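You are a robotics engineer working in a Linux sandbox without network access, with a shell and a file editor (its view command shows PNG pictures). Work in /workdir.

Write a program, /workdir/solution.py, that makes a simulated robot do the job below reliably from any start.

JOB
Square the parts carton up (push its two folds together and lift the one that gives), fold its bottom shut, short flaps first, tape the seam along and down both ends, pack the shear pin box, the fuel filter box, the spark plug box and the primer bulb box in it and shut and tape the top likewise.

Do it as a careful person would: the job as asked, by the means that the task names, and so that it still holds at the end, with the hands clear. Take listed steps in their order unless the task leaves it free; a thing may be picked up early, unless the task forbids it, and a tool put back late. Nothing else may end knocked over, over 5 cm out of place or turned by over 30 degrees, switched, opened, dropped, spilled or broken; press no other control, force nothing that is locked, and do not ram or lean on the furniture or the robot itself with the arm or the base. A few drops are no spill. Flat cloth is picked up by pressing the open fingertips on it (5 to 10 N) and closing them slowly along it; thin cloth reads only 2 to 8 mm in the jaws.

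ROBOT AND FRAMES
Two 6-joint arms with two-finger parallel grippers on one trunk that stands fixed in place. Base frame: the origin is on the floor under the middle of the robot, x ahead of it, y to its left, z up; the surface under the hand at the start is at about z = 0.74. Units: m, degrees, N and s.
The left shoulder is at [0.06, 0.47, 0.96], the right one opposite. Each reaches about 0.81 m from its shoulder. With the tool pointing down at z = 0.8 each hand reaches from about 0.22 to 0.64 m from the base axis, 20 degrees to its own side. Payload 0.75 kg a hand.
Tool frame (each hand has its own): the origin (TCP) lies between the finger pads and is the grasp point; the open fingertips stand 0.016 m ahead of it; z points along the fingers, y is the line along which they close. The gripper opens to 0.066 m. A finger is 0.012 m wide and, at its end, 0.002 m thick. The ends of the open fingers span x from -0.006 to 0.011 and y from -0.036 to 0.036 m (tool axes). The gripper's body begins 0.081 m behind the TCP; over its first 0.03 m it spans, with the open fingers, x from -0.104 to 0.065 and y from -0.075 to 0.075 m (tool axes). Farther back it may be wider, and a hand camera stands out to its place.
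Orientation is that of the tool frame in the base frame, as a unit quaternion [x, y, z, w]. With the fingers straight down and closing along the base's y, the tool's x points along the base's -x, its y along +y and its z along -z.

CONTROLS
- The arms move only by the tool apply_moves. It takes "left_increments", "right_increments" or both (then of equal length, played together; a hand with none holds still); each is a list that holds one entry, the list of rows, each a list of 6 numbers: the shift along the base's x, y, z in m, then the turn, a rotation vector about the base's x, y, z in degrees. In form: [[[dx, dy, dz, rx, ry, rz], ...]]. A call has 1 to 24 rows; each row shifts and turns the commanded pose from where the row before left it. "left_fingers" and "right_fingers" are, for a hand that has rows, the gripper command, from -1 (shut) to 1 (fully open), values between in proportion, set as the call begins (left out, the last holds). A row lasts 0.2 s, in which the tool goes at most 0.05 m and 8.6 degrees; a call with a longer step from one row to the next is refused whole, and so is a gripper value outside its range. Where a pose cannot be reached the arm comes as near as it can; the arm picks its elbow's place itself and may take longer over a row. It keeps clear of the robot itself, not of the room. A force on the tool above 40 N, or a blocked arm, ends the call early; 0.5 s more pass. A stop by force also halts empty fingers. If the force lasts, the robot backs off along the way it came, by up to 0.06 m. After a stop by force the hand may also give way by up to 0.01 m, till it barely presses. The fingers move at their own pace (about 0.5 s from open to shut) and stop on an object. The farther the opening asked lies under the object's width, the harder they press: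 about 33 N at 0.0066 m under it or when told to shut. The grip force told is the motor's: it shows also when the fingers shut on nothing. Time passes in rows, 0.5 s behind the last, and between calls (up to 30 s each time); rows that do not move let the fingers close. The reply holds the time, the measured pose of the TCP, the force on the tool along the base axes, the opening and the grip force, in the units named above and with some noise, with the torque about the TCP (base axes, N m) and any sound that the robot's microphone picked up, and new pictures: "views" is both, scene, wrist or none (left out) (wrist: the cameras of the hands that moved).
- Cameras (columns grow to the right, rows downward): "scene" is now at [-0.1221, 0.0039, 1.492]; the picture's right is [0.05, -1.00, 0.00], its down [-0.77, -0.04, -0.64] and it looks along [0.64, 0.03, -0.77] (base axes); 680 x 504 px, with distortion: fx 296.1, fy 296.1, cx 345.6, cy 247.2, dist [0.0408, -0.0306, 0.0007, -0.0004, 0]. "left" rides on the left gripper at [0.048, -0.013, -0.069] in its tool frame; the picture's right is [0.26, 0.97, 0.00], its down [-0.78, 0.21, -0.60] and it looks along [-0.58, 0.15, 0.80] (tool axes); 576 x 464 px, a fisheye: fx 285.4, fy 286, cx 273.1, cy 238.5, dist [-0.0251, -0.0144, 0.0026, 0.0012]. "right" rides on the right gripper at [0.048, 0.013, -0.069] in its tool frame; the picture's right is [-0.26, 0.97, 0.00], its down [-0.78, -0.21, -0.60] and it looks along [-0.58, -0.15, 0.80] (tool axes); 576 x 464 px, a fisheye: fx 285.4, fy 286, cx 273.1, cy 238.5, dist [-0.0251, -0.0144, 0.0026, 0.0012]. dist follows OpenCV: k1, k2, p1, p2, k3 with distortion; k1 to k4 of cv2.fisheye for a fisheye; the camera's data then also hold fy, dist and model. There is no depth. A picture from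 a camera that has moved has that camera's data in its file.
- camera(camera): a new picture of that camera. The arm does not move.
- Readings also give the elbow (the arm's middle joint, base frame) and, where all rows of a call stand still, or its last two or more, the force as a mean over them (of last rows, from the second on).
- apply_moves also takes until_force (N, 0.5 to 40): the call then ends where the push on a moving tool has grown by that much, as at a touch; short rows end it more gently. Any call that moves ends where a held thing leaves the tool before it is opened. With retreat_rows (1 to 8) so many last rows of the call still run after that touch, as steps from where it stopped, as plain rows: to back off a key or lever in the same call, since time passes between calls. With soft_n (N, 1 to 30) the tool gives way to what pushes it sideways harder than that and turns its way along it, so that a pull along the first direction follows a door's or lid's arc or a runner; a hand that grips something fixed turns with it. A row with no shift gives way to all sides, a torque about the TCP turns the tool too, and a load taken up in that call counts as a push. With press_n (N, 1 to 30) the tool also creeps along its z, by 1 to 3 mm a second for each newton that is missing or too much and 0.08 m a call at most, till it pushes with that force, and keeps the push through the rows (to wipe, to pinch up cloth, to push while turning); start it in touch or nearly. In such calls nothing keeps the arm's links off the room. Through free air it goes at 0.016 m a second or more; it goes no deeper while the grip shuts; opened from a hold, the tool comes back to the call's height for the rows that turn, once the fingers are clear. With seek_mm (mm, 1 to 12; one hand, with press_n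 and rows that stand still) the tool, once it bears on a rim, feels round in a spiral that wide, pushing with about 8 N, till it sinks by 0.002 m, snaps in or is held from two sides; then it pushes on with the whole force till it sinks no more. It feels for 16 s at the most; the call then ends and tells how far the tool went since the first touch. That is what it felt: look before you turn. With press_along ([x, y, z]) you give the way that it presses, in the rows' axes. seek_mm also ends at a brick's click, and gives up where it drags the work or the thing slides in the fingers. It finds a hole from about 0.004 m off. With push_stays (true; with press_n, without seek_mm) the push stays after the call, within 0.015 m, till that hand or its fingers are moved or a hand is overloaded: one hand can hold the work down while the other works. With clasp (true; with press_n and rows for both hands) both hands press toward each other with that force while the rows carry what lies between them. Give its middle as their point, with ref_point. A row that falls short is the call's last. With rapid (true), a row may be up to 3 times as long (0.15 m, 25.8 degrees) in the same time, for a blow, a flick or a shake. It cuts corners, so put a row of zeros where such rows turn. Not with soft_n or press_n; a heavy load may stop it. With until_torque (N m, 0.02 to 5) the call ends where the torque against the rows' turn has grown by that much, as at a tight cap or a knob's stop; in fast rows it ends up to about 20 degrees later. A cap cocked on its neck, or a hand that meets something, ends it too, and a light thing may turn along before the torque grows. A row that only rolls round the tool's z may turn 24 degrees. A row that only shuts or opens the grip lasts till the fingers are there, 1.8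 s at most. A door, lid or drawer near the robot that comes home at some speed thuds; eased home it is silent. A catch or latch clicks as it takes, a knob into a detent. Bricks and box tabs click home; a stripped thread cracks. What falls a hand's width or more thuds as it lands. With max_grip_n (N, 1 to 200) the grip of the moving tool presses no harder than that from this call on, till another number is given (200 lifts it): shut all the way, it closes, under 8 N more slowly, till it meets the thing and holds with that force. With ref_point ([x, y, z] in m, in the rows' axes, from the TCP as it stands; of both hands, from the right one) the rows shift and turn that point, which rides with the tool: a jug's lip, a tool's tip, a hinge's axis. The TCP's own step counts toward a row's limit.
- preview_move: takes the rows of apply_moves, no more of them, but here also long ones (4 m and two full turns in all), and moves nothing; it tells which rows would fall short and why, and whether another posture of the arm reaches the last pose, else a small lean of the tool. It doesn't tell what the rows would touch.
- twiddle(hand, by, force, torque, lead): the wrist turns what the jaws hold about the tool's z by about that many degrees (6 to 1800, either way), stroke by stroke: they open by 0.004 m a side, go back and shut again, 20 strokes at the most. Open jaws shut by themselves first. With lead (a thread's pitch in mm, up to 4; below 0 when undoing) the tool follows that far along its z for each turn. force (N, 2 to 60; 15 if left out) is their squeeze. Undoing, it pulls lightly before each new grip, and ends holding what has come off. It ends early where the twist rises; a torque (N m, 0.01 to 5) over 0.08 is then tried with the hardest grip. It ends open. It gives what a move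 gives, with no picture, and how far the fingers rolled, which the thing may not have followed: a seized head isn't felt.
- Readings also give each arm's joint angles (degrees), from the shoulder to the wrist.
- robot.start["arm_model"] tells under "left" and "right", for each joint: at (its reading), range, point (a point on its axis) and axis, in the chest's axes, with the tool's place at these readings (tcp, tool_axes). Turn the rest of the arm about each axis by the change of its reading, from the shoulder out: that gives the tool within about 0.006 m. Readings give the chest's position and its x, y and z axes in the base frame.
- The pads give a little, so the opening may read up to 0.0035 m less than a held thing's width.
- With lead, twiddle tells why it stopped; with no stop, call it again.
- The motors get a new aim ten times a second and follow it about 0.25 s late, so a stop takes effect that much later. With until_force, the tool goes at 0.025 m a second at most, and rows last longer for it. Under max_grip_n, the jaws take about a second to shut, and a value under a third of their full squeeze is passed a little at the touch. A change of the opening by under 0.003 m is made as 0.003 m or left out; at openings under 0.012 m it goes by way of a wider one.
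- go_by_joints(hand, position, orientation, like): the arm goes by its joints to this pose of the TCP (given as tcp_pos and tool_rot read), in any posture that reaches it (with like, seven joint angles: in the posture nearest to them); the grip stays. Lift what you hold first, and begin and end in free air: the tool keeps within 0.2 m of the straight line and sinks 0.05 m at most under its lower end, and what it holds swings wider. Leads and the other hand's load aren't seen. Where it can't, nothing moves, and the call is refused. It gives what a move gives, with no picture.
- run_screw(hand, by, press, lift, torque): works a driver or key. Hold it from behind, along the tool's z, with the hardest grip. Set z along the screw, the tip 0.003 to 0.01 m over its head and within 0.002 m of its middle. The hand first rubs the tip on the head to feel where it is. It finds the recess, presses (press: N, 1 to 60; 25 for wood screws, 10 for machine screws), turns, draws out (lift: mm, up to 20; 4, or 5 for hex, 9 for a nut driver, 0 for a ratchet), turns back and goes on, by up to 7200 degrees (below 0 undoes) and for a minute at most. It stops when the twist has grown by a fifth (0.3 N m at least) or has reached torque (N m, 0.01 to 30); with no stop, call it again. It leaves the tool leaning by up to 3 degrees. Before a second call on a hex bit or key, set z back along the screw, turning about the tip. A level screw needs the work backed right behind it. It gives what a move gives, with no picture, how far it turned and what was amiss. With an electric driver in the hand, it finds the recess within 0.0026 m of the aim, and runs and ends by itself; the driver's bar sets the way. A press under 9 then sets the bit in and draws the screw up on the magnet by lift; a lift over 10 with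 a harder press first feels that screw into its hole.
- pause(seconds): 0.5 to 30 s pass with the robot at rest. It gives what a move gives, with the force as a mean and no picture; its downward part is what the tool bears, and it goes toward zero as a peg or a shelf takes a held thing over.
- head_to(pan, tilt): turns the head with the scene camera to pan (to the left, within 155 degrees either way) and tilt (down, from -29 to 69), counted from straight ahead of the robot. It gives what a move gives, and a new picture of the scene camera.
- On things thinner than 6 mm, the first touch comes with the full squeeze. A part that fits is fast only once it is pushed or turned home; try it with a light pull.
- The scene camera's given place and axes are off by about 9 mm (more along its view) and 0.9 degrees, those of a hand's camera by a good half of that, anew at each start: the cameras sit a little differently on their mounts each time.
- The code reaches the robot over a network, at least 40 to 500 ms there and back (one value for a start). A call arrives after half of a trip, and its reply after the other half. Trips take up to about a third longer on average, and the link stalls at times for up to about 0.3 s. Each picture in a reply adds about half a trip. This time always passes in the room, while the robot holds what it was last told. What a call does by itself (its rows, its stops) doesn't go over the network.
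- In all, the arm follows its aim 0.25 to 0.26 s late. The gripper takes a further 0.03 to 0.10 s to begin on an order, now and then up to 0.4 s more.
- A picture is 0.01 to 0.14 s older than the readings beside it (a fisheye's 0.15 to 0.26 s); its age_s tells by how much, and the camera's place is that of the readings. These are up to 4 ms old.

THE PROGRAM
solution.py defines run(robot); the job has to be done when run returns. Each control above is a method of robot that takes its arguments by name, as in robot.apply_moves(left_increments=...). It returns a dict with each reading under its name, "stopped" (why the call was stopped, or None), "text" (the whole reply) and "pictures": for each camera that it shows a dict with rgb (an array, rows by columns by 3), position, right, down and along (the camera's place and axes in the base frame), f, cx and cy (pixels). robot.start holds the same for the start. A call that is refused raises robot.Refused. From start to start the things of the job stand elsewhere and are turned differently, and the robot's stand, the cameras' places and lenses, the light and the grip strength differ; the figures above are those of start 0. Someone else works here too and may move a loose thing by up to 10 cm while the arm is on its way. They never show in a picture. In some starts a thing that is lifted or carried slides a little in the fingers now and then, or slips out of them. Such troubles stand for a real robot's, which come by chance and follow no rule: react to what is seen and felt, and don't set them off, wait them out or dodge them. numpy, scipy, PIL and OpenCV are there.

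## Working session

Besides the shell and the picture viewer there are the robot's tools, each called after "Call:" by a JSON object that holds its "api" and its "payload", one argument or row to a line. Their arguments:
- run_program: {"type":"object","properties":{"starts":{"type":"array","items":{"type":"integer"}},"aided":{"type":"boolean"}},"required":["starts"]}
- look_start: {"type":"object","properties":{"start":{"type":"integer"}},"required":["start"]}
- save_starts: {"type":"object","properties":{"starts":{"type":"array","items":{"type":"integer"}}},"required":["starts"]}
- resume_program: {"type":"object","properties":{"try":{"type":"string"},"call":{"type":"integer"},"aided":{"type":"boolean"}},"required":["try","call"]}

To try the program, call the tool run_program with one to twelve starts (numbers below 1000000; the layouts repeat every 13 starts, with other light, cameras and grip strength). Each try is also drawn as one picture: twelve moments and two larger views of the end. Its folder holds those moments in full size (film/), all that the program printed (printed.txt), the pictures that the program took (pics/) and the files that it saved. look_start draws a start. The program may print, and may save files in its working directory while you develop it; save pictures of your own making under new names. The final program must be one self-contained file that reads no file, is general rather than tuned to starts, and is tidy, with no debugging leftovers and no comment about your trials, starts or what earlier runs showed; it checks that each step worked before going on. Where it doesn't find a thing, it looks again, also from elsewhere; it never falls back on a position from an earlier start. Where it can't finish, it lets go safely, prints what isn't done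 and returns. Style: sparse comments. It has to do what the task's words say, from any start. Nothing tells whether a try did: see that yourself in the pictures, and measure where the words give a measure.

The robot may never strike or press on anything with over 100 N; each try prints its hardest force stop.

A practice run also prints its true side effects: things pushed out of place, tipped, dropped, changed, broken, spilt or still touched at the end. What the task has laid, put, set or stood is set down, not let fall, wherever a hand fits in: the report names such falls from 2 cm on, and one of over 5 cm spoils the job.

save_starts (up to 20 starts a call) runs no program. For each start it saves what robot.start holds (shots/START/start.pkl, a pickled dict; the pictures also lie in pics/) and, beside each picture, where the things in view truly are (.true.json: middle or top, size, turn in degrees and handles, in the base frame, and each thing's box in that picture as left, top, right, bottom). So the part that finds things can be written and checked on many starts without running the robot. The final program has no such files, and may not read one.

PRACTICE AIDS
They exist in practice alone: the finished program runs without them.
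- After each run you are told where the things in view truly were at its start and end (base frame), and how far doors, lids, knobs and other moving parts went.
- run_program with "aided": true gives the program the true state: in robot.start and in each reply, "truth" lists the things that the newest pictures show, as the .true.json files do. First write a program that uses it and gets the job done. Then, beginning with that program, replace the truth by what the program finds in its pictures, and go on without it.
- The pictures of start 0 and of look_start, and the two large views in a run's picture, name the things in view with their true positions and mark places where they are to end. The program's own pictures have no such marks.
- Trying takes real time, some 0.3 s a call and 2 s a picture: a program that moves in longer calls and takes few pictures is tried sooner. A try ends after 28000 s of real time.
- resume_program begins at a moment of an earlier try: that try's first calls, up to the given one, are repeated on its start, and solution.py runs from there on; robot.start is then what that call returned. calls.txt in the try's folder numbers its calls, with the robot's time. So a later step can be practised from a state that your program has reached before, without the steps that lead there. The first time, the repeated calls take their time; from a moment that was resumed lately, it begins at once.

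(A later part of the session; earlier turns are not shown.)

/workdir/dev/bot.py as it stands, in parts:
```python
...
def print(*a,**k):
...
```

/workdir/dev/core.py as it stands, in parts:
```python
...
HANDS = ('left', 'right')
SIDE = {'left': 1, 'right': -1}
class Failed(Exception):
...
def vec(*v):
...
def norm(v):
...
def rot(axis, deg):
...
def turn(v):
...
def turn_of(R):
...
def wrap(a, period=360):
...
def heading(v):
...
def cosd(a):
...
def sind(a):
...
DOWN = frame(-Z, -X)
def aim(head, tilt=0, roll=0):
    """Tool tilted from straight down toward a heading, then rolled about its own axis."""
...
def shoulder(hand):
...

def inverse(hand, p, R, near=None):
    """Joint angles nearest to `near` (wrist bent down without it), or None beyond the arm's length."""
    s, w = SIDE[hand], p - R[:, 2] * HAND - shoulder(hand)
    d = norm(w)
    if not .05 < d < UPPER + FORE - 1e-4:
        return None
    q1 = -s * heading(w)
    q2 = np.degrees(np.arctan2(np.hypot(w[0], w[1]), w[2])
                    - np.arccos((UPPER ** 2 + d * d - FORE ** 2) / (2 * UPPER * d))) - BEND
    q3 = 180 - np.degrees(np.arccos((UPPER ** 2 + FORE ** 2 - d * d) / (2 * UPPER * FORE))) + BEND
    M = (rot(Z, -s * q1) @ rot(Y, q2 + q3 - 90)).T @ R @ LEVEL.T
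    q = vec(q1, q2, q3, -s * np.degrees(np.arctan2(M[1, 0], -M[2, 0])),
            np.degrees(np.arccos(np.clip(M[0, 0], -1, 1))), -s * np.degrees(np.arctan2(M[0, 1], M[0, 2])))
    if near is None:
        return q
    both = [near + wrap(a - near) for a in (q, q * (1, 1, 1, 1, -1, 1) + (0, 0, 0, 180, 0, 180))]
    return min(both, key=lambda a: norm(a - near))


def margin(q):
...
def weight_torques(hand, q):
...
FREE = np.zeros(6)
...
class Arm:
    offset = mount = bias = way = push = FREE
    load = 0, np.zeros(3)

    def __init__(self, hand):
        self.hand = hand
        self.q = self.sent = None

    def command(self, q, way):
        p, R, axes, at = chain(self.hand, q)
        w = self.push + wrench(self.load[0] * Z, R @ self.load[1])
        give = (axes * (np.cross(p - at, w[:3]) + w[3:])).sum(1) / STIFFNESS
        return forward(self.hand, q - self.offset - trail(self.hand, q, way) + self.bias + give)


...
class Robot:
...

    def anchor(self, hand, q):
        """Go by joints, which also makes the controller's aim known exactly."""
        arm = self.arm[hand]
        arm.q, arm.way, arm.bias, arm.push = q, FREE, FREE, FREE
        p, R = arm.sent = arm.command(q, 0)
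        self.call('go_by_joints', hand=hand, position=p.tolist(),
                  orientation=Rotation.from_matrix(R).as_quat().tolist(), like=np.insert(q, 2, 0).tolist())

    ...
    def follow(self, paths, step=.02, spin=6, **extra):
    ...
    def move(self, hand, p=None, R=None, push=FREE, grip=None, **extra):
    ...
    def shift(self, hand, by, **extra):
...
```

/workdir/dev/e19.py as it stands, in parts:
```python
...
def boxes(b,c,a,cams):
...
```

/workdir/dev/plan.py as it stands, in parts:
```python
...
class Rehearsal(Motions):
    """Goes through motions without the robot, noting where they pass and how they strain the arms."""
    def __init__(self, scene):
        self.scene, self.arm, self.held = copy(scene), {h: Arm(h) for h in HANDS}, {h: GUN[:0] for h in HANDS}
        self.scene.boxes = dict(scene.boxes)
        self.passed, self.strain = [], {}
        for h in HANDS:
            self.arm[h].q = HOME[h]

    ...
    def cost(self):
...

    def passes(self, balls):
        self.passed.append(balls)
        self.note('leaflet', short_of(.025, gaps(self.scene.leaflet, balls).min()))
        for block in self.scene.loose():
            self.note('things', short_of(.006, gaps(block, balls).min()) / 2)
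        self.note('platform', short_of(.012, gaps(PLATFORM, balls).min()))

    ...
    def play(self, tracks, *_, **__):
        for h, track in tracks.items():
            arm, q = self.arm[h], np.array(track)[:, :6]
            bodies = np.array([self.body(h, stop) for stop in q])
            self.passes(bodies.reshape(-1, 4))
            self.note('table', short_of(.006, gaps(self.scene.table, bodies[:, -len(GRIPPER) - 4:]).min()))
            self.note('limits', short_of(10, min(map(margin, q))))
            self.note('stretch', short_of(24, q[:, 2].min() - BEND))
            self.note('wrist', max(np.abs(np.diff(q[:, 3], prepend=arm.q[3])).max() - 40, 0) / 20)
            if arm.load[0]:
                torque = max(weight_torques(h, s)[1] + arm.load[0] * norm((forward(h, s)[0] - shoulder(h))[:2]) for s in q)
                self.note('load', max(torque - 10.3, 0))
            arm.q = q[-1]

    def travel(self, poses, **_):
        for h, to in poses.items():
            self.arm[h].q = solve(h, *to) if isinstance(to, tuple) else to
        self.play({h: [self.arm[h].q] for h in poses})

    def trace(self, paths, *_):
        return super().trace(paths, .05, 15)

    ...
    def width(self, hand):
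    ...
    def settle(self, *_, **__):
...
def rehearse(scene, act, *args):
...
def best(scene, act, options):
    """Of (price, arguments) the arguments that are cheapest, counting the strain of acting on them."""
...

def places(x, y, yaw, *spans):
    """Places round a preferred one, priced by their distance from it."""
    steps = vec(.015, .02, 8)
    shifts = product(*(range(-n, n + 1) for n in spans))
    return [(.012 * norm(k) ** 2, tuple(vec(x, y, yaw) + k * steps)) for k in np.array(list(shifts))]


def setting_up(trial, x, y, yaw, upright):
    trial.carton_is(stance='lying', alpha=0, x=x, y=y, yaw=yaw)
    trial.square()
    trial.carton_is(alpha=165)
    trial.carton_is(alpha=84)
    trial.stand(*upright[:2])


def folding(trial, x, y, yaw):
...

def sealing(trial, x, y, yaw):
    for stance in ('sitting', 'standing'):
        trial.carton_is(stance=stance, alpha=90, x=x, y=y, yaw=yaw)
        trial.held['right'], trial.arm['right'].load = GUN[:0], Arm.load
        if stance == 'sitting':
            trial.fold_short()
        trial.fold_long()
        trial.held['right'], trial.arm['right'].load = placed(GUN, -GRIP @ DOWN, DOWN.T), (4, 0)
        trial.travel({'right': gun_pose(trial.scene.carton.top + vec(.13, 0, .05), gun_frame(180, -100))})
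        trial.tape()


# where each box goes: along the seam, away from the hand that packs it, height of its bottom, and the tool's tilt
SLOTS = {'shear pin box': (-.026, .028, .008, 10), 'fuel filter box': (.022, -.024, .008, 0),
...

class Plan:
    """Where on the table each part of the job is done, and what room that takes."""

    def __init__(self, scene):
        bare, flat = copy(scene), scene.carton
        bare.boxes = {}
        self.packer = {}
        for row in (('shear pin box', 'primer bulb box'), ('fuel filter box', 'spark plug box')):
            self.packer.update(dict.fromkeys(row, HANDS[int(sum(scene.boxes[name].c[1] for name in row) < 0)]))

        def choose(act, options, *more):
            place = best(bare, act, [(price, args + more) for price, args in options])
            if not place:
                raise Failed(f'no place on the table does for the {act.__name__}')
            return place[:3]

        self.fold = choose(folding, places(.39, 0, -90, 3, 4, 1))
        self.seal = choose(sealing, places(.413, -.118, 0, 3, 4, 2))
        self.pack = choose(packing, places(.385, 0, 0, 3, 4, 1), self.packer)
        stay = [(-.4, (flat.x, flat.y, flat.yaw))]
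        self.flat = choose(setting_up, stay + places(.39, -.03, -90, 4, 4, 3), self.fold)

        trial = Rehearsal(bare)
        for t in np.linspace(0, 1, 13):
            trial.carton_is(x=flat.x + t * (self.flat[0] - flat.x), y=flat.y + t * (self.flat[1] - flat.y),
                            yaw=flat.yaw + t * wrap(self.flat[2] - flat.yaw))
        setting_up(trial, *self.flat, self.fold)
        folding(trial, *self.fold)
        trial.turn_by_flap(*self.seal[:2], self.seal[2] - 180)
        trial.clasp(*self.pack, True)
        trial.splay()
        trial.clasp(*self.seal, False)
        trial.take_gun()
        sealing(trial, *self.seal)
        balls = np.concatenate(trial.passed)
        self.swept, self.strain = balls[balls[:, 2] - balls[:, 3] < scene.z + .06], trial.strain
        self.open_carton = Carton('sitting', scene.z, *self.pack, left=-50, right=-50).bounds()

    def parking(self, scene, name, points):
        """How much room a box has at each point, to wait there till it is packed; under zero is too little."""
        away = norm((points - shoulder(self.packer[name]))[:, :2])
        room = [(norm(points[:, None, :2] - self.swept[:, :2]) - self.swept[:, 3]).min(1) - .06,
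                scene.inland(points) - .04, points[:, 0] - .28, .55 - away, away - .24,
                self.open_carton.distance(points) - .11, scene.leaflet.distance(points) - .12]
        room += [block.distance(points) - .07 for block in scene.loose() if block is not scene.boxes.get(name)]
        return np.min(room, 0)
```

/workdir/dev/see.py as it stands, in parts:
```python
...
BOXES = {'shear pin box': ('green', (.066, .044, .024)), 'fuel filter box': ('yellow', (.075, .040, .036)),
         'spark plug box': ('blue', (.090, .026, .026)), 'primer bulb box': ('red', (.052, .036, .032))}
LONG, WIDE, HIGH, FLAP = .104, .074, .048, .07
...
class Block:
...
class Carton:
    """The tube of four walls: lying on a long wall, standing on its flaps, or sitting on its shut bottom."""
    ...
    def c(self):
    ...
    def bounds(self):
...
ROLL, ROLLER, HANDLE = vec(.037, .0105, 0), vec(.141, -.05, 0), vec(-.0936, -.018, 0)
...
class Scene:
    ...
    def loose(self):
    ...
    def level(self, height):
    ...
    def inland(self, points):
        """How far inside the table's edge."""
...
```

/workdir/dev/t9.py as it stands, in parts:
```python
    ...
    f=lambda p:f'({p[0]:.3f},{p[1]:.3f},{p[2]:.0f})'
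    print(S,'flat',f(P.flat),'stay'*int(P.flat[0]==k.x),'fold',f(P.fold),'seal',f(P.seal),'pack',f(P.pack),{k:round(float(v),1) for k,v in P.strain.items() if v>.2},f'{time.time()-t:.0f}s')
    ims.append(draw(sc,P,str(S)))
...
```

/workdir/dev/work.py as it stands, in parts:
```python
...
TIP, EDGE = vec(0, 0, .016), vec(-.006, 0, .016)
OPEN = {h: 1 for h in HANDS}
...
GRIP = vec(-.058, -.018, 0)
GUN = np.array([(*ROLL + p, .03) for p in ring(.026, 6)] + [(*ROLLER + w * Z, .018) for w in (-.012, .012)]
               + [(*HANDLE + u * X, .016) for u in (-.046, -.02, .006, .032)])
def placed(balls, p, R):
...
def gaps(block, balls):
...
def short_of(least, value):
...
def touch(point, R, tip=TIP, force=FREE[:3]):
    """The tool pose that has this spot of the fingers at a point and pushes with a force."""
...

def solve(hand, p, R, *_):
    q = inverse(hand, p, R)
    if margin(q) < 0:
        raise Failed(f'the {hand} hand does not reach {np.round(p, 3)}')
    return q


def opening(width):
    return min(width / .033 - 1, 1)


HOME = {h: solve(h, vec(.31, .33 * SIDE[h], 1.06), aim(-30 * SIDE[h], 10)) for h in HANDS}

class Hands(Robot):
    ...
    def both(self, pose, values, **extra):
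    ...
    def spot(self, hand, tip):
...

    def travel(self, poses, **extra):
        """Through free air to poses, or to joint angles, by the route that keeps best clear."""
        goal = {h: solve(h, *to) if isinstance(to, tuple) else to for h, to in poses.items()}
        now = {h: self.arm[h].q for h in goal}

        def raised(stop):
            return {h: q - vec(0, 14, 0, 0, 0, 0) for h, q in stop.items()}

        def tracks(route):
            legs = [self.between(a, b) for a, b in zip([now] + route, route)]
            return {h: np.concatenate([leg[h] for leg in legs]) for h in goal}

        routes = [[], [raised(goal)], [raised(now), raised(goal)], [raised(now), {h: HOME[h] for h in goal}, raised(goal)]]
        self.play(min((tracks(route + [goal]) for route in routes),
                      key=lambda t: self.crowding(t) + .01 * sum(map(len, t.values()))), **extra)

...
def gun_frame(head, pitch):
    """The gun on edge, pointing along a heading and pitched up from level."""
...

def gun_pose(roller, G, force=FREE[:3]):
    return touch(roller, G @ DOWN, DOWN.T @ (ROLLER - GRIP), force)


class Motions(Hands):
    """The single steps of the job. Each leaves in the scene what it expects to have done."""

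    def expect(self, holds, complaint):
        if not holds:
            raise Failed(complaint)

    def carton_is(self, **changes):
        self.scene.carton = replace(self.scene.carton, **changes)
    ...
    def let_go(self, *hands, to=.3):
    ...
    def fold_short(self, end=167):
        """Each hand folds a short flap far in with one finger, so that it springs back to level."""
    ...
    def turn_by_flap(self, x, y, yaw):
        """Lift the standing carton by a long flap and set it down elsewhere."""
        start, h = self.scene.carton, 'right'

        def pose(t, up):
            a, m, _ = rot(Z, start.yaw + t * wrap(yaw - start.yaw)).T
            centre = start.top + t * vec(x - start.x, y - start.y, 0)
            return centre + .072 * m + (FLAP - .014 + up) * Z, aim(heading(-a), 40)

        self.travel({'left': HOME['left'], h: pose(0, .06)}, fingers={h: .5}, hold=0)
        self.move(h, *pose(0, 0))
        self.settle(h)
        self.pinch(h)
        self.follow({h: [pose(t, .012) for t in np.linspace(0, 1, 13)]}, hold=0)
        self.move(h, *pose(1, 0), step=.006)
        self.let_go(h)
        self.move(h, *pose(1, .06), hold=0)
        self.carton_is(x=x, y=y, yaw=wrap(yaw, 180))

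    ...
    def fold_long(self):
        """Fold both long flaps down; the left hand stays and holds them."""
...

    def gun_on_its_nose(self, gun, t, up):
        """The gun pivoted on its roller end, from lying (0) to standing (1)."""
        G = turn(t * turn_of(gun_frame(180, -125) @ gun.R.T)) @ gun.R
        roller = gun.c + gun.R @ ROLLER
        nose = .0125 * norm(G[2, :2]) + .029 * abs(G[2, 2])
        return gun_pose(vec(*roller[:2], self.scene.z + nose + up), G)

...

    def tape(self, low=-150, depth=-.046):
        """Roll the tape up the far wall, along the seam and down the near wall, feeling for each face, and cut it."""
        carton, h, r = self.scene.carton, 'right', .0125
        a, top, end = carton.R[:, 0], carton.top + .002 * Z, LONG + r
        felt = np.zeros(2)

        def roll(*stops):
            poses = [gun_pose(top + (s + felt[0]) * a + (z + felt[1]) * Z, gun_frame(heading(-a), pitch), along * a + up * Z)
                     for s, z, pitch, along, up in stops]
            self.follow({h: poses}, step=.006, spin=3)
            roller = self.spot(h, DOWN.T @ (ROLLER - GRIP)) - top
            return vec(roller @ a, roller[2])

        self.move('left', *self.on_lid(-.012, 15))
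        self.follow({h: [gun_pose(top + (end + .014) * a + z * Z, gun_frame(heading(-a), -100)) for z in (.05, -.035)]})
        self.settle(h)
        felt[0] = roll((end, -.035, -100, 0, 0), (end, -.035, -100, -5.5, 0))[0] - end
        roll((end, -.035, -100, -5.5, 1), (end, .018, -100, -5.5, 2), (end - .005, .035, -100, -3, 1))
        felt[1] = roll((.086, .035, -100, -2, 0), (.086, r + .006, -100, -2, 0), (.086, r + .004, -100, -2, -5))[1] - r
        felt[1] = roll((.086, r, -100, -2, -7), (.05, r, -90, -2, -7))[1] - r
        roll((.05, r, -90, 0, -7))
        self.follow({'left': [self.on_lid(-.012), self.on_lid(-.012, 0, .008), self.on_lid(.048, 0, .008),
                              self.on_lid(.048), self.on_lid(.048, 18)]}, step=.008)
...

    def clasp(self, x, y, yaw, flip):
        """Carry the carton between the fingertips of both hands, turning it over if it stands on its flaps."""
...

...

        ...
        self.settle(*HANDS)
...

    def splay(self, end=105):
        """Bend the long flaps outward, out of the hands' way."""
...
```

```bash
cd /workdir/dev; cat > t11.py <<'EOF'
from plan import *
np.set_printoptions(linewidth=200,suppress=True)
h='right'; r=.0125; end=LONG+r
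keys=[(end+.014,.04,-100),(end,-.035,-100),(.05,r,-90),(-.075,r,-92),(-.09,r,-120),(-end,-.046,-150),(-end-.025,.04,-115)]
for tau in (25,45,60):
 for (x,y,yaw) in ((.413,-.12,0),(.43,.0,-15),(.43,.0,-30),(.43,.0,-45)):
  for H in (.169,):
    a=rot(Z,yaw)[:,0]; top=vec(x,y,.7445+H); q=None; o=f'{tau} {y} {yaw}'
    for s,z,ph in keys:
        G=gun_frame(heading(-a),ph); p=top+s*a+z*Z+G@(GRIP-ROLLER); R=G@aim(0,tau); q1=inverse(h,p,R,q)
        if q1 is None: o+=' | -'; continue
        q=q1; o+=f' | {q[2]:.0f} {q[3]:.0f} {q[4]:.0f} {q[5]:.0f} T{weight_torques(h,q)[1]+4*norm((p-shoulder(h))[:2]):.1f}'
    print(o)
EOF
python3 t11.py
```

```text
25 -0.12 0 | 52 60 72 98 T10.4 | 72 66 64 82 T10.1 | 70 64 70 98 T9.6 | 102 67 58 91 T6.8 | 128 70 28 69 T4.4 | 156 30 -41 98 T3.9 | 124 52 29 95 T3.9
25 0.0 -15 | 46 46 52 118 T11.1 | 66 58 41 101 T10.9 | 62 53 47 118 T10.5 | 86 50 31 121 T8.9 | 100 -42 11 192 T8.0 | 111 -117 43 253 T8.7 | 94 -31 19 187 T7.9
25 0.0 -30 | 68 36 34 129 T10.0 | 82 52 23 111 T9.9 | 77 43 30 131 T9.7 | 86 10 19 167 T9.0 | 85 -63 31 219 T9.3 | 83 -95 53 232 T10.6 | 77 -53 36 213 T9.4
25 0.0 -45 | 80 3 24 166 T9.0 | 92 -4 10 173 T9.1 | 86 4 19 175 T9.0 | 81 -38 26 221 T9.4 | 63 -63 50 220 T10.7 | 36 -79 67 208 T12.6 | 47 -55 56 214 T11.1
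45 -0.12 0 | 23 36 88 119 T10.8 | 59 39 68 105 T10.2 | 50 40 82 117 T10.0 | 88 38 66 116 T7.1 | 117 5 33 135 T4.6 | 145 81 -49 60 T4.3 | 111 182 -43 -36 T4.3
45 0.0 -15 | - | 43 23 60 133 T11.3 | 25 26 77 145 T11.3 | 64 18 56 151 T9.5 | 82 -31 43 181 T8.6 | 95 -83 56 224 T9.3 | 74 -25 51 180 T8.6
45 0.0 -30 | 36 10 67 153 T10.7 | 62 11 48 151 T10.4 | 51 16 60 157 T10.4 | 63 2 53 175 T9.7 | 61 -40 59 195 T10.0 | 58 -72 72 209 T11.5 | 47 -35 68 193 T10.3
45 0.0 -45 | 54 -5 59 173 T9.8 | 72 -8 44 177 T9.7 | 62 1 53 178 T9.7 | 56 -15 58 198 T10.1 | - | - | -
60 -0.12 0 | - | 44 21 80 118 T10.5 | 18 26 103 130 T10.6 | 75 22 78 129 T7.6 | 107 -15 51 155 T5.1 | 135 -79 61 227 T5.0 | 100 -12 61 157 T4.8
60 0.0 -15 | - | - | - | 37 9 83 159 T10.3 | 64 -29 67 177 T9.3 | 79 -69 72 211 T10.0 | 52 -24 77 177 T9.4
60 0.0 -30 | - | 32 1 77 158 T11.2 | - | 30 -0 85 176 T10.6 | 26 -35 89 183 T11.0 | - | -
60 0.0 -45 | - | 49 -8 71 176 T10.4 | 29 1 85 179 T10.6 | - | - | - | -
```

```bash
cd /workdir/dev; python3 - <<'EOF'
s=open('work.py').read()
def rep(a,b,new):
    global s
    i=s.index(a); j=s.index(b,i); s=s[:i]+new+s[j:]
rep("def solve(","def opening",'''def solve(hand, p, R, flipped=False):
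    q = inverse(hand, p, R)
    if flipped and q is not None:
        q = wrap(other_wrist(q))
    if margin(q) < 0:
        raise Failed(f'the {hand} hand does not reach {np.round(p, 3)}')
    return q


''')
s=s.replace("HOME = {h: solve(h, vec(.31, .33 * SIDE[h], 1.06), aim(-30 * SIDE[h], 10)) for h in HANDS}",
"HOME = {False: vec(29, -20, 111, 0, 79, 0), True: vec(20, -20, 111, -130, -60, 0)}")
s=s.replace("""        goal = {h: solve(h, *to) if isinstance(to, tuple) else to for h, to in poses.items()}
        now = {h: self.arm[h].q for h in goal}
""","""        goal = {h: self.angles(h, to) for h, to in poses.items()}
        now, home = {h: self.arm[h].q for h in goal}, {h: HOME[self.arm[h].flipped] for h in goal}
""").replace("{h: HOME[h] for h in goal}","home")
s=s.replace('''    def travel(self, poses''','''    def angles(self, hand, to):
        return solve(hand, *to[:2], self.arm[hand].flipped) if isinstance(to, tuple) else to

    def go_home(self, *hands):
        self.travel({h: HOME[self.arm[h].flipped] for h in hands}, hold=0)

    def flip_wrist(self, hand, flipped):
        """The forearm rolled over gives the same poses with the wrist bent the other way."""
        if flipped != self.arm[hand].flipped:
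            self.go_home(hand)
            self.anchor(hand, HOME[flipped])
            self.arm[hand].flipped = flipped

    def travel(self, poses''',1)
s=s.replace("{'left': HOME['left'], h: pose(0, .06)}","{'left': HOME[False], h: pose(0, .06)}")
rep("def gun_pose(","class Motions",'''GUN_GRIPS = {False: DOWN, True: rot(X, 9) @ DOWN @ rot(Z, 180)}


''')
rep("    def gun_on_its_nose","    def tape(",'''    def gun_pose(self, roller, G, force=FREE[:3]):
        grip = GUN_GRIPS[self.arm['right'].flipped]
        return touch(roller, G @ grip, (ROLLER - GRIP) @ grip, force)

    def gun_on_its_nose(self, gun, t, up):
        """The gun with its roller end on the table, from lying (0) to hanging (1) under the hand."""
        G = turn(t * turn_of(gun_frame(150, -105) @ gun.R.T)) @ gun.R
        roller = gun.c + gun.R @ GRIP + G @ (ROLLER - GRIP)
        nose = .0125 * norm(G[2, :2]) + .029 * abs(G[2, 2])
        return self.gun_pose(vec(*roller[:2], self.scene.z + nose + up), G)

    def holds_gun(self, grip=GRIP, R=None, weight=4):
        arm = self.arm['right']
        R = GUN_GRIPS[arm.flipped] if R is None else R
        self.scene.gun, self.held['right'] = None, placed(GUN, -grip @ R, R.T)
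        arm.load = weight, (.022 * X - grip) @ R

    def grip_gun(self, p, R):
        h = 'right'
        self.travel({h: (p + .07 * Z, R)}, fingers={h: 1}, hold=0)
        self.scene.gun = None
        self.move(h, p + .03 * Z)
        self.settle(h)
        self.move(h, p, step=.01)
        self.move(h, grip=-1, hold=4, max_grip_n=200)
        self.expect(.016 < self.width(h) < .032, 'the fingers missed the tape gun')

    def release_gun(self, gun):
        h = 'right'
        self.let_go(h, to=1)
        self.held[h] = GUN[:0]
        self.shift(h, .07 * Z, hold=0)
        self.scene.gun = gun

    def drag_gun(self, to, tilt):
        """Slide the gun over the table by the end of its handle."""
        gun, grip, R = self.scene.gun, HANDLE - .035 * X, aim(0, tilt)
        self.grip_gun(gun.c + gun.R @ grip, gun.R @ R)
        self.holds_gun(grip, R, 0)
        self.move('right', to.c + to.R @ grip, to.R @ R, step=.012, spin=3)
        self.settle('right', within=.004)
        self.release_gun(to)

    def take_gun(self, flipped):
        gun, h = self.scene.gun, 'right'
        self.flip_wrist(h, flipped)
        self.grip_gun(*self.gun_on_its_nose(gun, 0, 0)[:2])
        self.holds_gun(weight=2)
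        self.follow({h: [self.gun_on_its_nose(gun, t, .002) for t in np.linspace(0, 1, 16)]}, hold=0)
        self.holds_gun()
        self.move(h, *self.gun_on_its_nose(gun, 1, .1), hold=0)

    def lay_gun(self, gun, slid=0):
        h = 'right'
        self.travel({h: self.gun_on_its_nose(gun, 1, .1 + slid)}, hold=0)
        self.move(h, *self.gun_on_its_nose(gun, 1, .012 + slid))
        self.holds_gun(weight=2)
        self.follow({h: [self.gun_on_its_nose(gun, t, .008 * min(4 * t, 1) + slid * sind(90 * t))
                         for t in np.linspace(1, 0, 16)]}, hold=0)
        self.arm[h].load = Arm.load
        self.move(h, *self.gun_on_its_nose(gun, 0, 0))
        self.release_gun(gun)
        self.flip_wrist(h, False)

''')
s=s.replace("poses = [gun_pose(top + (s + felt[0]) * a + (z + felt[1]) * Z, gun_frame(heading(-a), pitch), along * a + up * Z)\n                     for s, z, pitch, along, up in stops]\n            self.follow({h: poses}, step=.006, spin=3)\n            roller = self.spot(h, DOWN.T @ (ROLLER - GRIP)) - top",
"self.follow({h: [pose(*stop) for stop in stops]}, step=.006, spin=3)\n            roller = self.spot(h, (ROLLER - GRIP) @ GUN_GRIPS[self.arm[h].flipped]) - top")
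s=s.replace("        def roll(*stops):",'''        def pose(s, z, pitch, along=0, up=0):
            return self.gun_pose(top + (s + felt[0]) * a + (z + felt[1]) * Z, gun_frame(heading(-a), pitch), along * a + up * Z)

        def roll(*stops):''')
s=s.replace("""        self.follow({h: [gun_pose(top + (end + .014) * a + z * Z, gun_frame(heading(-a), -100)) for z in (.05, -.035)]})
""","""        self.travel({h: pose(end + .02, .02, -100)}, hold=0)
        self.move(h, *pose(end + .014, -.035, -100))
""")
rep("    def clasp(","    def splay(",'''    def clasp(self, x, y, yaw):
        """Carry the carton between the fingertips of both hands, turning it over if it stands on its flaps."""
        start, half = self.scene.carton, WIDE
        flip = start.stance == 'standing'

        def pose(h, t, force=0, up=0, gap=0, lean=0):
            Q, angle = rot(Z, start.yaw + t * wrap(yaw - start.yaw)), 180 * t * flip
            T, out = Q @ rot(Y, -angle), SIDE[h] * Q[:, 1]
            height = .104 * sind(angle) + max(.118 * cosd(angle), -.05 * cosd(angle)) if flip else .055
            centre = vec(start.x + t * (x - start.x), start.y + t * (y - start.y), start.table + height + up)
            R = T @ aim(-90 * SIDE[h], 90 + 14 * t, 180) if flip else T @ aim(-90 * SIDE[h], 80)
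            return touch(centre + .01 * T[:, 2] + (half + gap) * out, rot(np.cross(out, Z), lean) @ R, EDGE, -force * out)

        self.travel({h: pose(h, 0, 0, .12, .085, 35) for h in HANDS}, fingers=OPEN, hold=0)
        self.follow({h: [pose(h, 0, 0, .01, .08, 30), pose(h, 0, 0, 0, .012)] for h in HANDS})
        self.settle(*HANDS)
        self.both(lambda h, force: pose(h, 0, force), [0, 11], step=.006)
        half = norm(self.spot('left', EDGE) - self.spot('right', EDGE)) / 2
        self.expect(abs(half - WIDE) < .015, 'the hands missed the carton')
        self.both(lambda h, t: pose(h, t, 11, .018 if flip else .012), np.linspace(0, 1, 33 if flip else 4),
                  step=.02 if flip else .01, hold=0)
        self.both(lambda h, t: pose(h, t, 11, 0, 0, 6 * flip), [1], step=.005)
        self.follow({h: [pose(h, 1, 0, 0, .003, 6 * flip), pose(h, 1, 0, .01, .08, 30), pose(h, 1, 0, .14, .085, 35)]
                     for h in HANDS}, step=.015, hold=0)
        self.carton_is(x=x, y=y, yaw=yaw)
        if flip:
            self.carton_is(stance='sitting', short=0, left=0, right=0)

''')
open('work.py','w').write(s)

s=open('core.py').read()
s=s.replace("    both = [near + wrap(a - near) for a in (q, q * (1, 1, 1, 1, -1, 1) + (0, 0, 0, 180, 0, 180))]\n    return min(both, key=lambda a: norm(a - near))",
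"    return min((near + wrap(a - near) for a in (q, other_wrist(q))), key=lambda a: norm(a - near))")
s=s.replace("def inverse(","def other_wrist(q):\n    return q * (1, 1, 1, 1, -1, 1) + (0, 0, 0, 180, 0, 180)\n\n\ndef inverse(")
s=s.replace("    load = 0, np.zeros(3)\n","    load, flipped = (0, np.zeros(3)), False\n")
open('core.py','w').write(s)

s=open('plan.py').read()
s=s.replace("self.arm[h].q = HOME[h]","self.arm[h].q = HOME[False]").replace("self.arm[h].q = solve(h, *to) if isinstance(to, tuple) else to","self.arm[h].q = self.angles(h, to)")
s=s.replace('''    def trace(self''','''    def anchor(self, hand, q):
        self.arm[hand].q = q

    def trace(self''')
s=s.replace("short_of(10, min(map(margin, q)))","short_of(8, min(map(margin, q)))")
rep("def sealing(","# where each box",'''def sealing(trial, x, y, yaw, flipped):
    for stance in ('sitting', 'standing'):
        trial.carton_is(stance=stance, alpha=90, x=x, y=y, yaw=yaw)
        if stance == 'sitting':
            trial.clasp(x, y, yaw)
            trial.fold_short()
        trial.fold_long()
        trial.flip_wrist('right', flipped)
        trial.holds_gun()
        trial.tape()
        trial.held['right'], trial.arm['right'].load = GUN[:0], Arm.load
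        trial.flip_wrist('right', False)


def lifting(trial, gun, flipped):
    trial.scene.gun = gun
    trial.take_gun(flipped)


def dragging(trial, tilt, gun, to):
    trial.scene.gun = gun
    trial.drag_gun(to, tilt)


''')
rep("class Plan:","    def parking",'''class Plan:
    """Where on the table each part of the job is done, and where the gun and the boxes wait meanwhile."""

    def __init__(self, scene):
        self.bare = copy(scene)
        self.bare.boxes, self.bare.gun, flat = {}, None, scene.carton
        self.fold = self.choose(folding, places(.39, 0, -90, 3, 6, 2))
        *self.seal, self.flipped = self.choose(sealing, places(.413, -.118, 0, 3, 4, 1, more=[False])
                                               + places(.42, -.06, -16, 3, 5, 3, price=.4, more=[True]))
        self.flat = self.choose(setting_up, [(-.4, (flat.x, flat.y, flat.yaw, self.fold))]
                                + places(.39, -.03, -90, 5, 6, 4, more=[self.fold]))[:3]
        rows = ('shear pin box', 'primer bulb box'), ('fuel filter box', 'spark plug box')
        nearer = [HANDS[int(sum(scene.boxes[name].c[1] for name in row) < 0)] for row in rows]
        for hands in (nearer, ['left'] * 2, ['right'] * 2):
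            self.packer = {name: hand for row, hand in zip(rows, hands) for name in row}
            self.pack = self.choose(packing, places(.385, 0, 0, 3, 6, 3, more=[self.packer]))[:3]
            self.sweep(scene)
            trial = copy(scene)
            trial.boxes = {}
            for name in BOXES:
                spots = self.spots(trial, name)
                if len(spots):
                    trial.boxes[name] = Block(spots[0], np.eye(3), scene.boxes[name].half)
            if len(trial.boxes) == len(BOXES):
                return
        raise Failed('there is no room to lay the boxes aside')

    def choose(self, act, options):
        chosen = best(self.bare, act, options)
        if not chosen:
            raise Failed(f'no place on the table does for the {act.__name__}')
        return chosen

    def sweep(self, scene):
        flat, gun, trial = scene.carton, scene.gun, Rehearsal(self.bare)
        for t in np.linspace(0, 1, 13):
            trial.carton_is(x=flat.x + t * (self.flat[0] - flat.x), y=flat.y + t * (self.flat[1] - flat.y),
                            yaw=flat.yaw + t * wrap(self.flat[2] - flat.yaw))
        setting_up(trial, *self.flat, self.fold)
        folding(trial, *self.fold)
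        trial.turn_by_flap(*self.seal[:2], self.seal[2] - 180)
        trial.clasp(*self.pack)
        trial.splay()
        trial.clasp(*self.seal)
        sealing(trial, *self.seal, self.flipped)
        low, options = trial.low(.08), []
        for dx, dy, twist in product(np.arange(-.3, .1, .02), np.arange(-.2, .11, .02), (0, -20, 20)):
            self.bare.gun = rest = replace(gun, c=gun.c + vec(dx, dy, 0), R=rot(Z, twist) @ gun.R)
            if scene.inland(rest.c + np.array([ROLL, GRIP + .04 * X]) @ rest.R.T).min() > .025:
                crowded = short_of(.015, min(gaps(part, low).min() for part in self.bare.loose()))
                options.append((3 * np.hypot(dx, dy) + abs(twist) / 100 + 2 * crowded ** 2, (rest, self.flipped)))
        self.bare.gun = None
        self.rest = self.choose(lifting, options)[0]
        self.drag = None
        if rehearse(self.bare, lifting, gun, self.flipped).cost() > 1:
            self.drag = self.choose(dragging, [(tilt / 200, (tilt, gun, self.rest)) for tilt in range(0, 66, 5)])[0]
            dragging(trial, self.drag, gun, self.rest)
        else:
            lifting(trial, gun, self.flipped)
        lifting(trial, self.rest, self.flipped)
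        self.swept, self.strain = trial.low(.046), trial.strain
        self.open_carton = Carton('sitting', scene.z, *self.pack, left=-50, right=-50).bounds()

    def spots(self, scene, name):
        """Where a box may wait, the roomiest first."""
        points = scene.level(.015)[::4, ::4].reshape(-1, 3)
        points = points[norm(points - shoulder(self.packer[name])) < .65]
        room = self.parking(scene, name, points)
        return points[np.argsort(-room)[:(room > 0).sum()]]

''')
s=s.replace(".55 - away",".575 - away").replace("self.swept[:, 3]).min(1) - .06","self.swept[:, 3]).min(1) - .055")
rep("def places(","def setting_up",'''def places(x, y, yaw, *spans, price=0, more=()):
    """Places round a preferred one, priced by their distance from it."""
    shifts = np.array(list(product(*(range(-n, n + 1) for n in spans))))
    return [(price + .012 * k @ k, (*vec(x, y, yaw) + k * (.015, .02, 8), *more)) for k in shifts]


''')
s=s.replace('''    def passes(self''','''    def low(self, height):
        balls = np.concatenate(self.passed)
        return balls[balls[:, 2] - balls[:, 3] < self.scene.z + height]

    def passes(self''')
open('plan.py','w').write(s)
s=open('t9.py').read()
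s=s.replace("'pack',f(P.pack),","'B'*P.flipped,'pack',f(P.pack),''.join(h[0] for h in P.packer.values()),'rest',((P.rest.c-sc.gun.c)[:2]*100).round().astype(int),round(P.rest.yaw-sc.gun.yaw),P.drag,")
open('t9.py','w').write(s)
EOF
python3 t9.py 0 1 2 4 5 7 8 9 10 11 12 3 6
```

```text
0 flat (0.354,-0.046,-90) stay fold (0.390,0.000,-90) seal (0.398,-0.138,0)  pack (0.385,0.000,0) rrll rest [ 2 -4] 0 None {'table': 1.0} 5s
1 flat (0.390,-0.030,-90)  fold (0.390,0.000,-90) seal (0.413,-0.158,0)  pack (0.400,0.000,0) rrll rest [0 0] 0 None {'table': 1.4} 14s
2 flat (0.390,-0.030,-90)  fold (0.390,0.000,-90) seal (0.413,-0.158,0)  pack (0.385,0.000,0) rrll rest [0 0] 0 None {'leaflet': 0.9, 'table': 1.3} 13s
4 flat (0.430,-0.113,-85) stay fold (0.390,0.000,-90) seal (0.413,-0.158,0)  pack (0.385,0.000,0) rrll rest [0 0] 0 None {'table': 1.6} 16s
5 flat (0.390,-0.030,-90)  fold (0.390,0.000,-90) seal (0.413,-0.158,0)  pack (0.385,0.000,0) rrll rest [ 2 -2] 0 None {'table': 1.8, 'load': 0.2} 29s
7 flat (0.415,-0.031,-94) stay fold (0.390,0.000,-90) seal (0.413,-0.158,0)  pack (0.385,0.000,0) rrll rest [ 2 -2] 0 None {'table': 1.7} 21s
8 flat (0.413,-0.011,-99) stay fold (0.390,0.000,-90) seal (0.398,-0.138,0)  pack (0.385,0.000,0) rrll rest [4 0] 0 None {'table': 1.1} 5s
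9 flat (0.348,-0.042,-90) stay fold (0.390,0.000,-90) seal (0.398,-0.198,-8)  pack (0.385,0.000,0) rrll rest [ 6 -4] 0 None {'leaflet': 0.9, 'platform': 0.3, 'table': 1.3, 'limits': 0.7, 'stretch': 0.3} 37s
10 flat (0.390,-0.030,-90)  fold (0.390,0.000,-90) seal (0.398,-0.138,0)  pack (0.385,0.000,0) rrll rest [ 2 -8] 0 None {'table': 1.1} 6s
11 flat (0.390,-0.030,-90)  fold (0.390,0.000,-90) seal (0.413,-0.158,0)  pack (0.385,0.000,0) rrll rest [  6 -10] 0 None {'table': 1.4} 13s
12 flat (0.405,-0.030,-98)  fold (0.405,0.000,-90) seal (0.398,-0.138,0)  pack (0.400,0.000,8) rrll rest [0 0] 0 None {'table': 0.9} 5s
3 flat (0.405,0.010,-90)  fold (0.390,0.020,-90) seal (0.435,-0.020,-16) B pack (0.400,0.020,0) llll rest [-18  -4] 0 30 {'platform': 0.4, 'table': 1.5, 'limits': 0.5, 'load': 0.6} 42s
6 the right hand does not reach [0.492 0.06  1.023]
```

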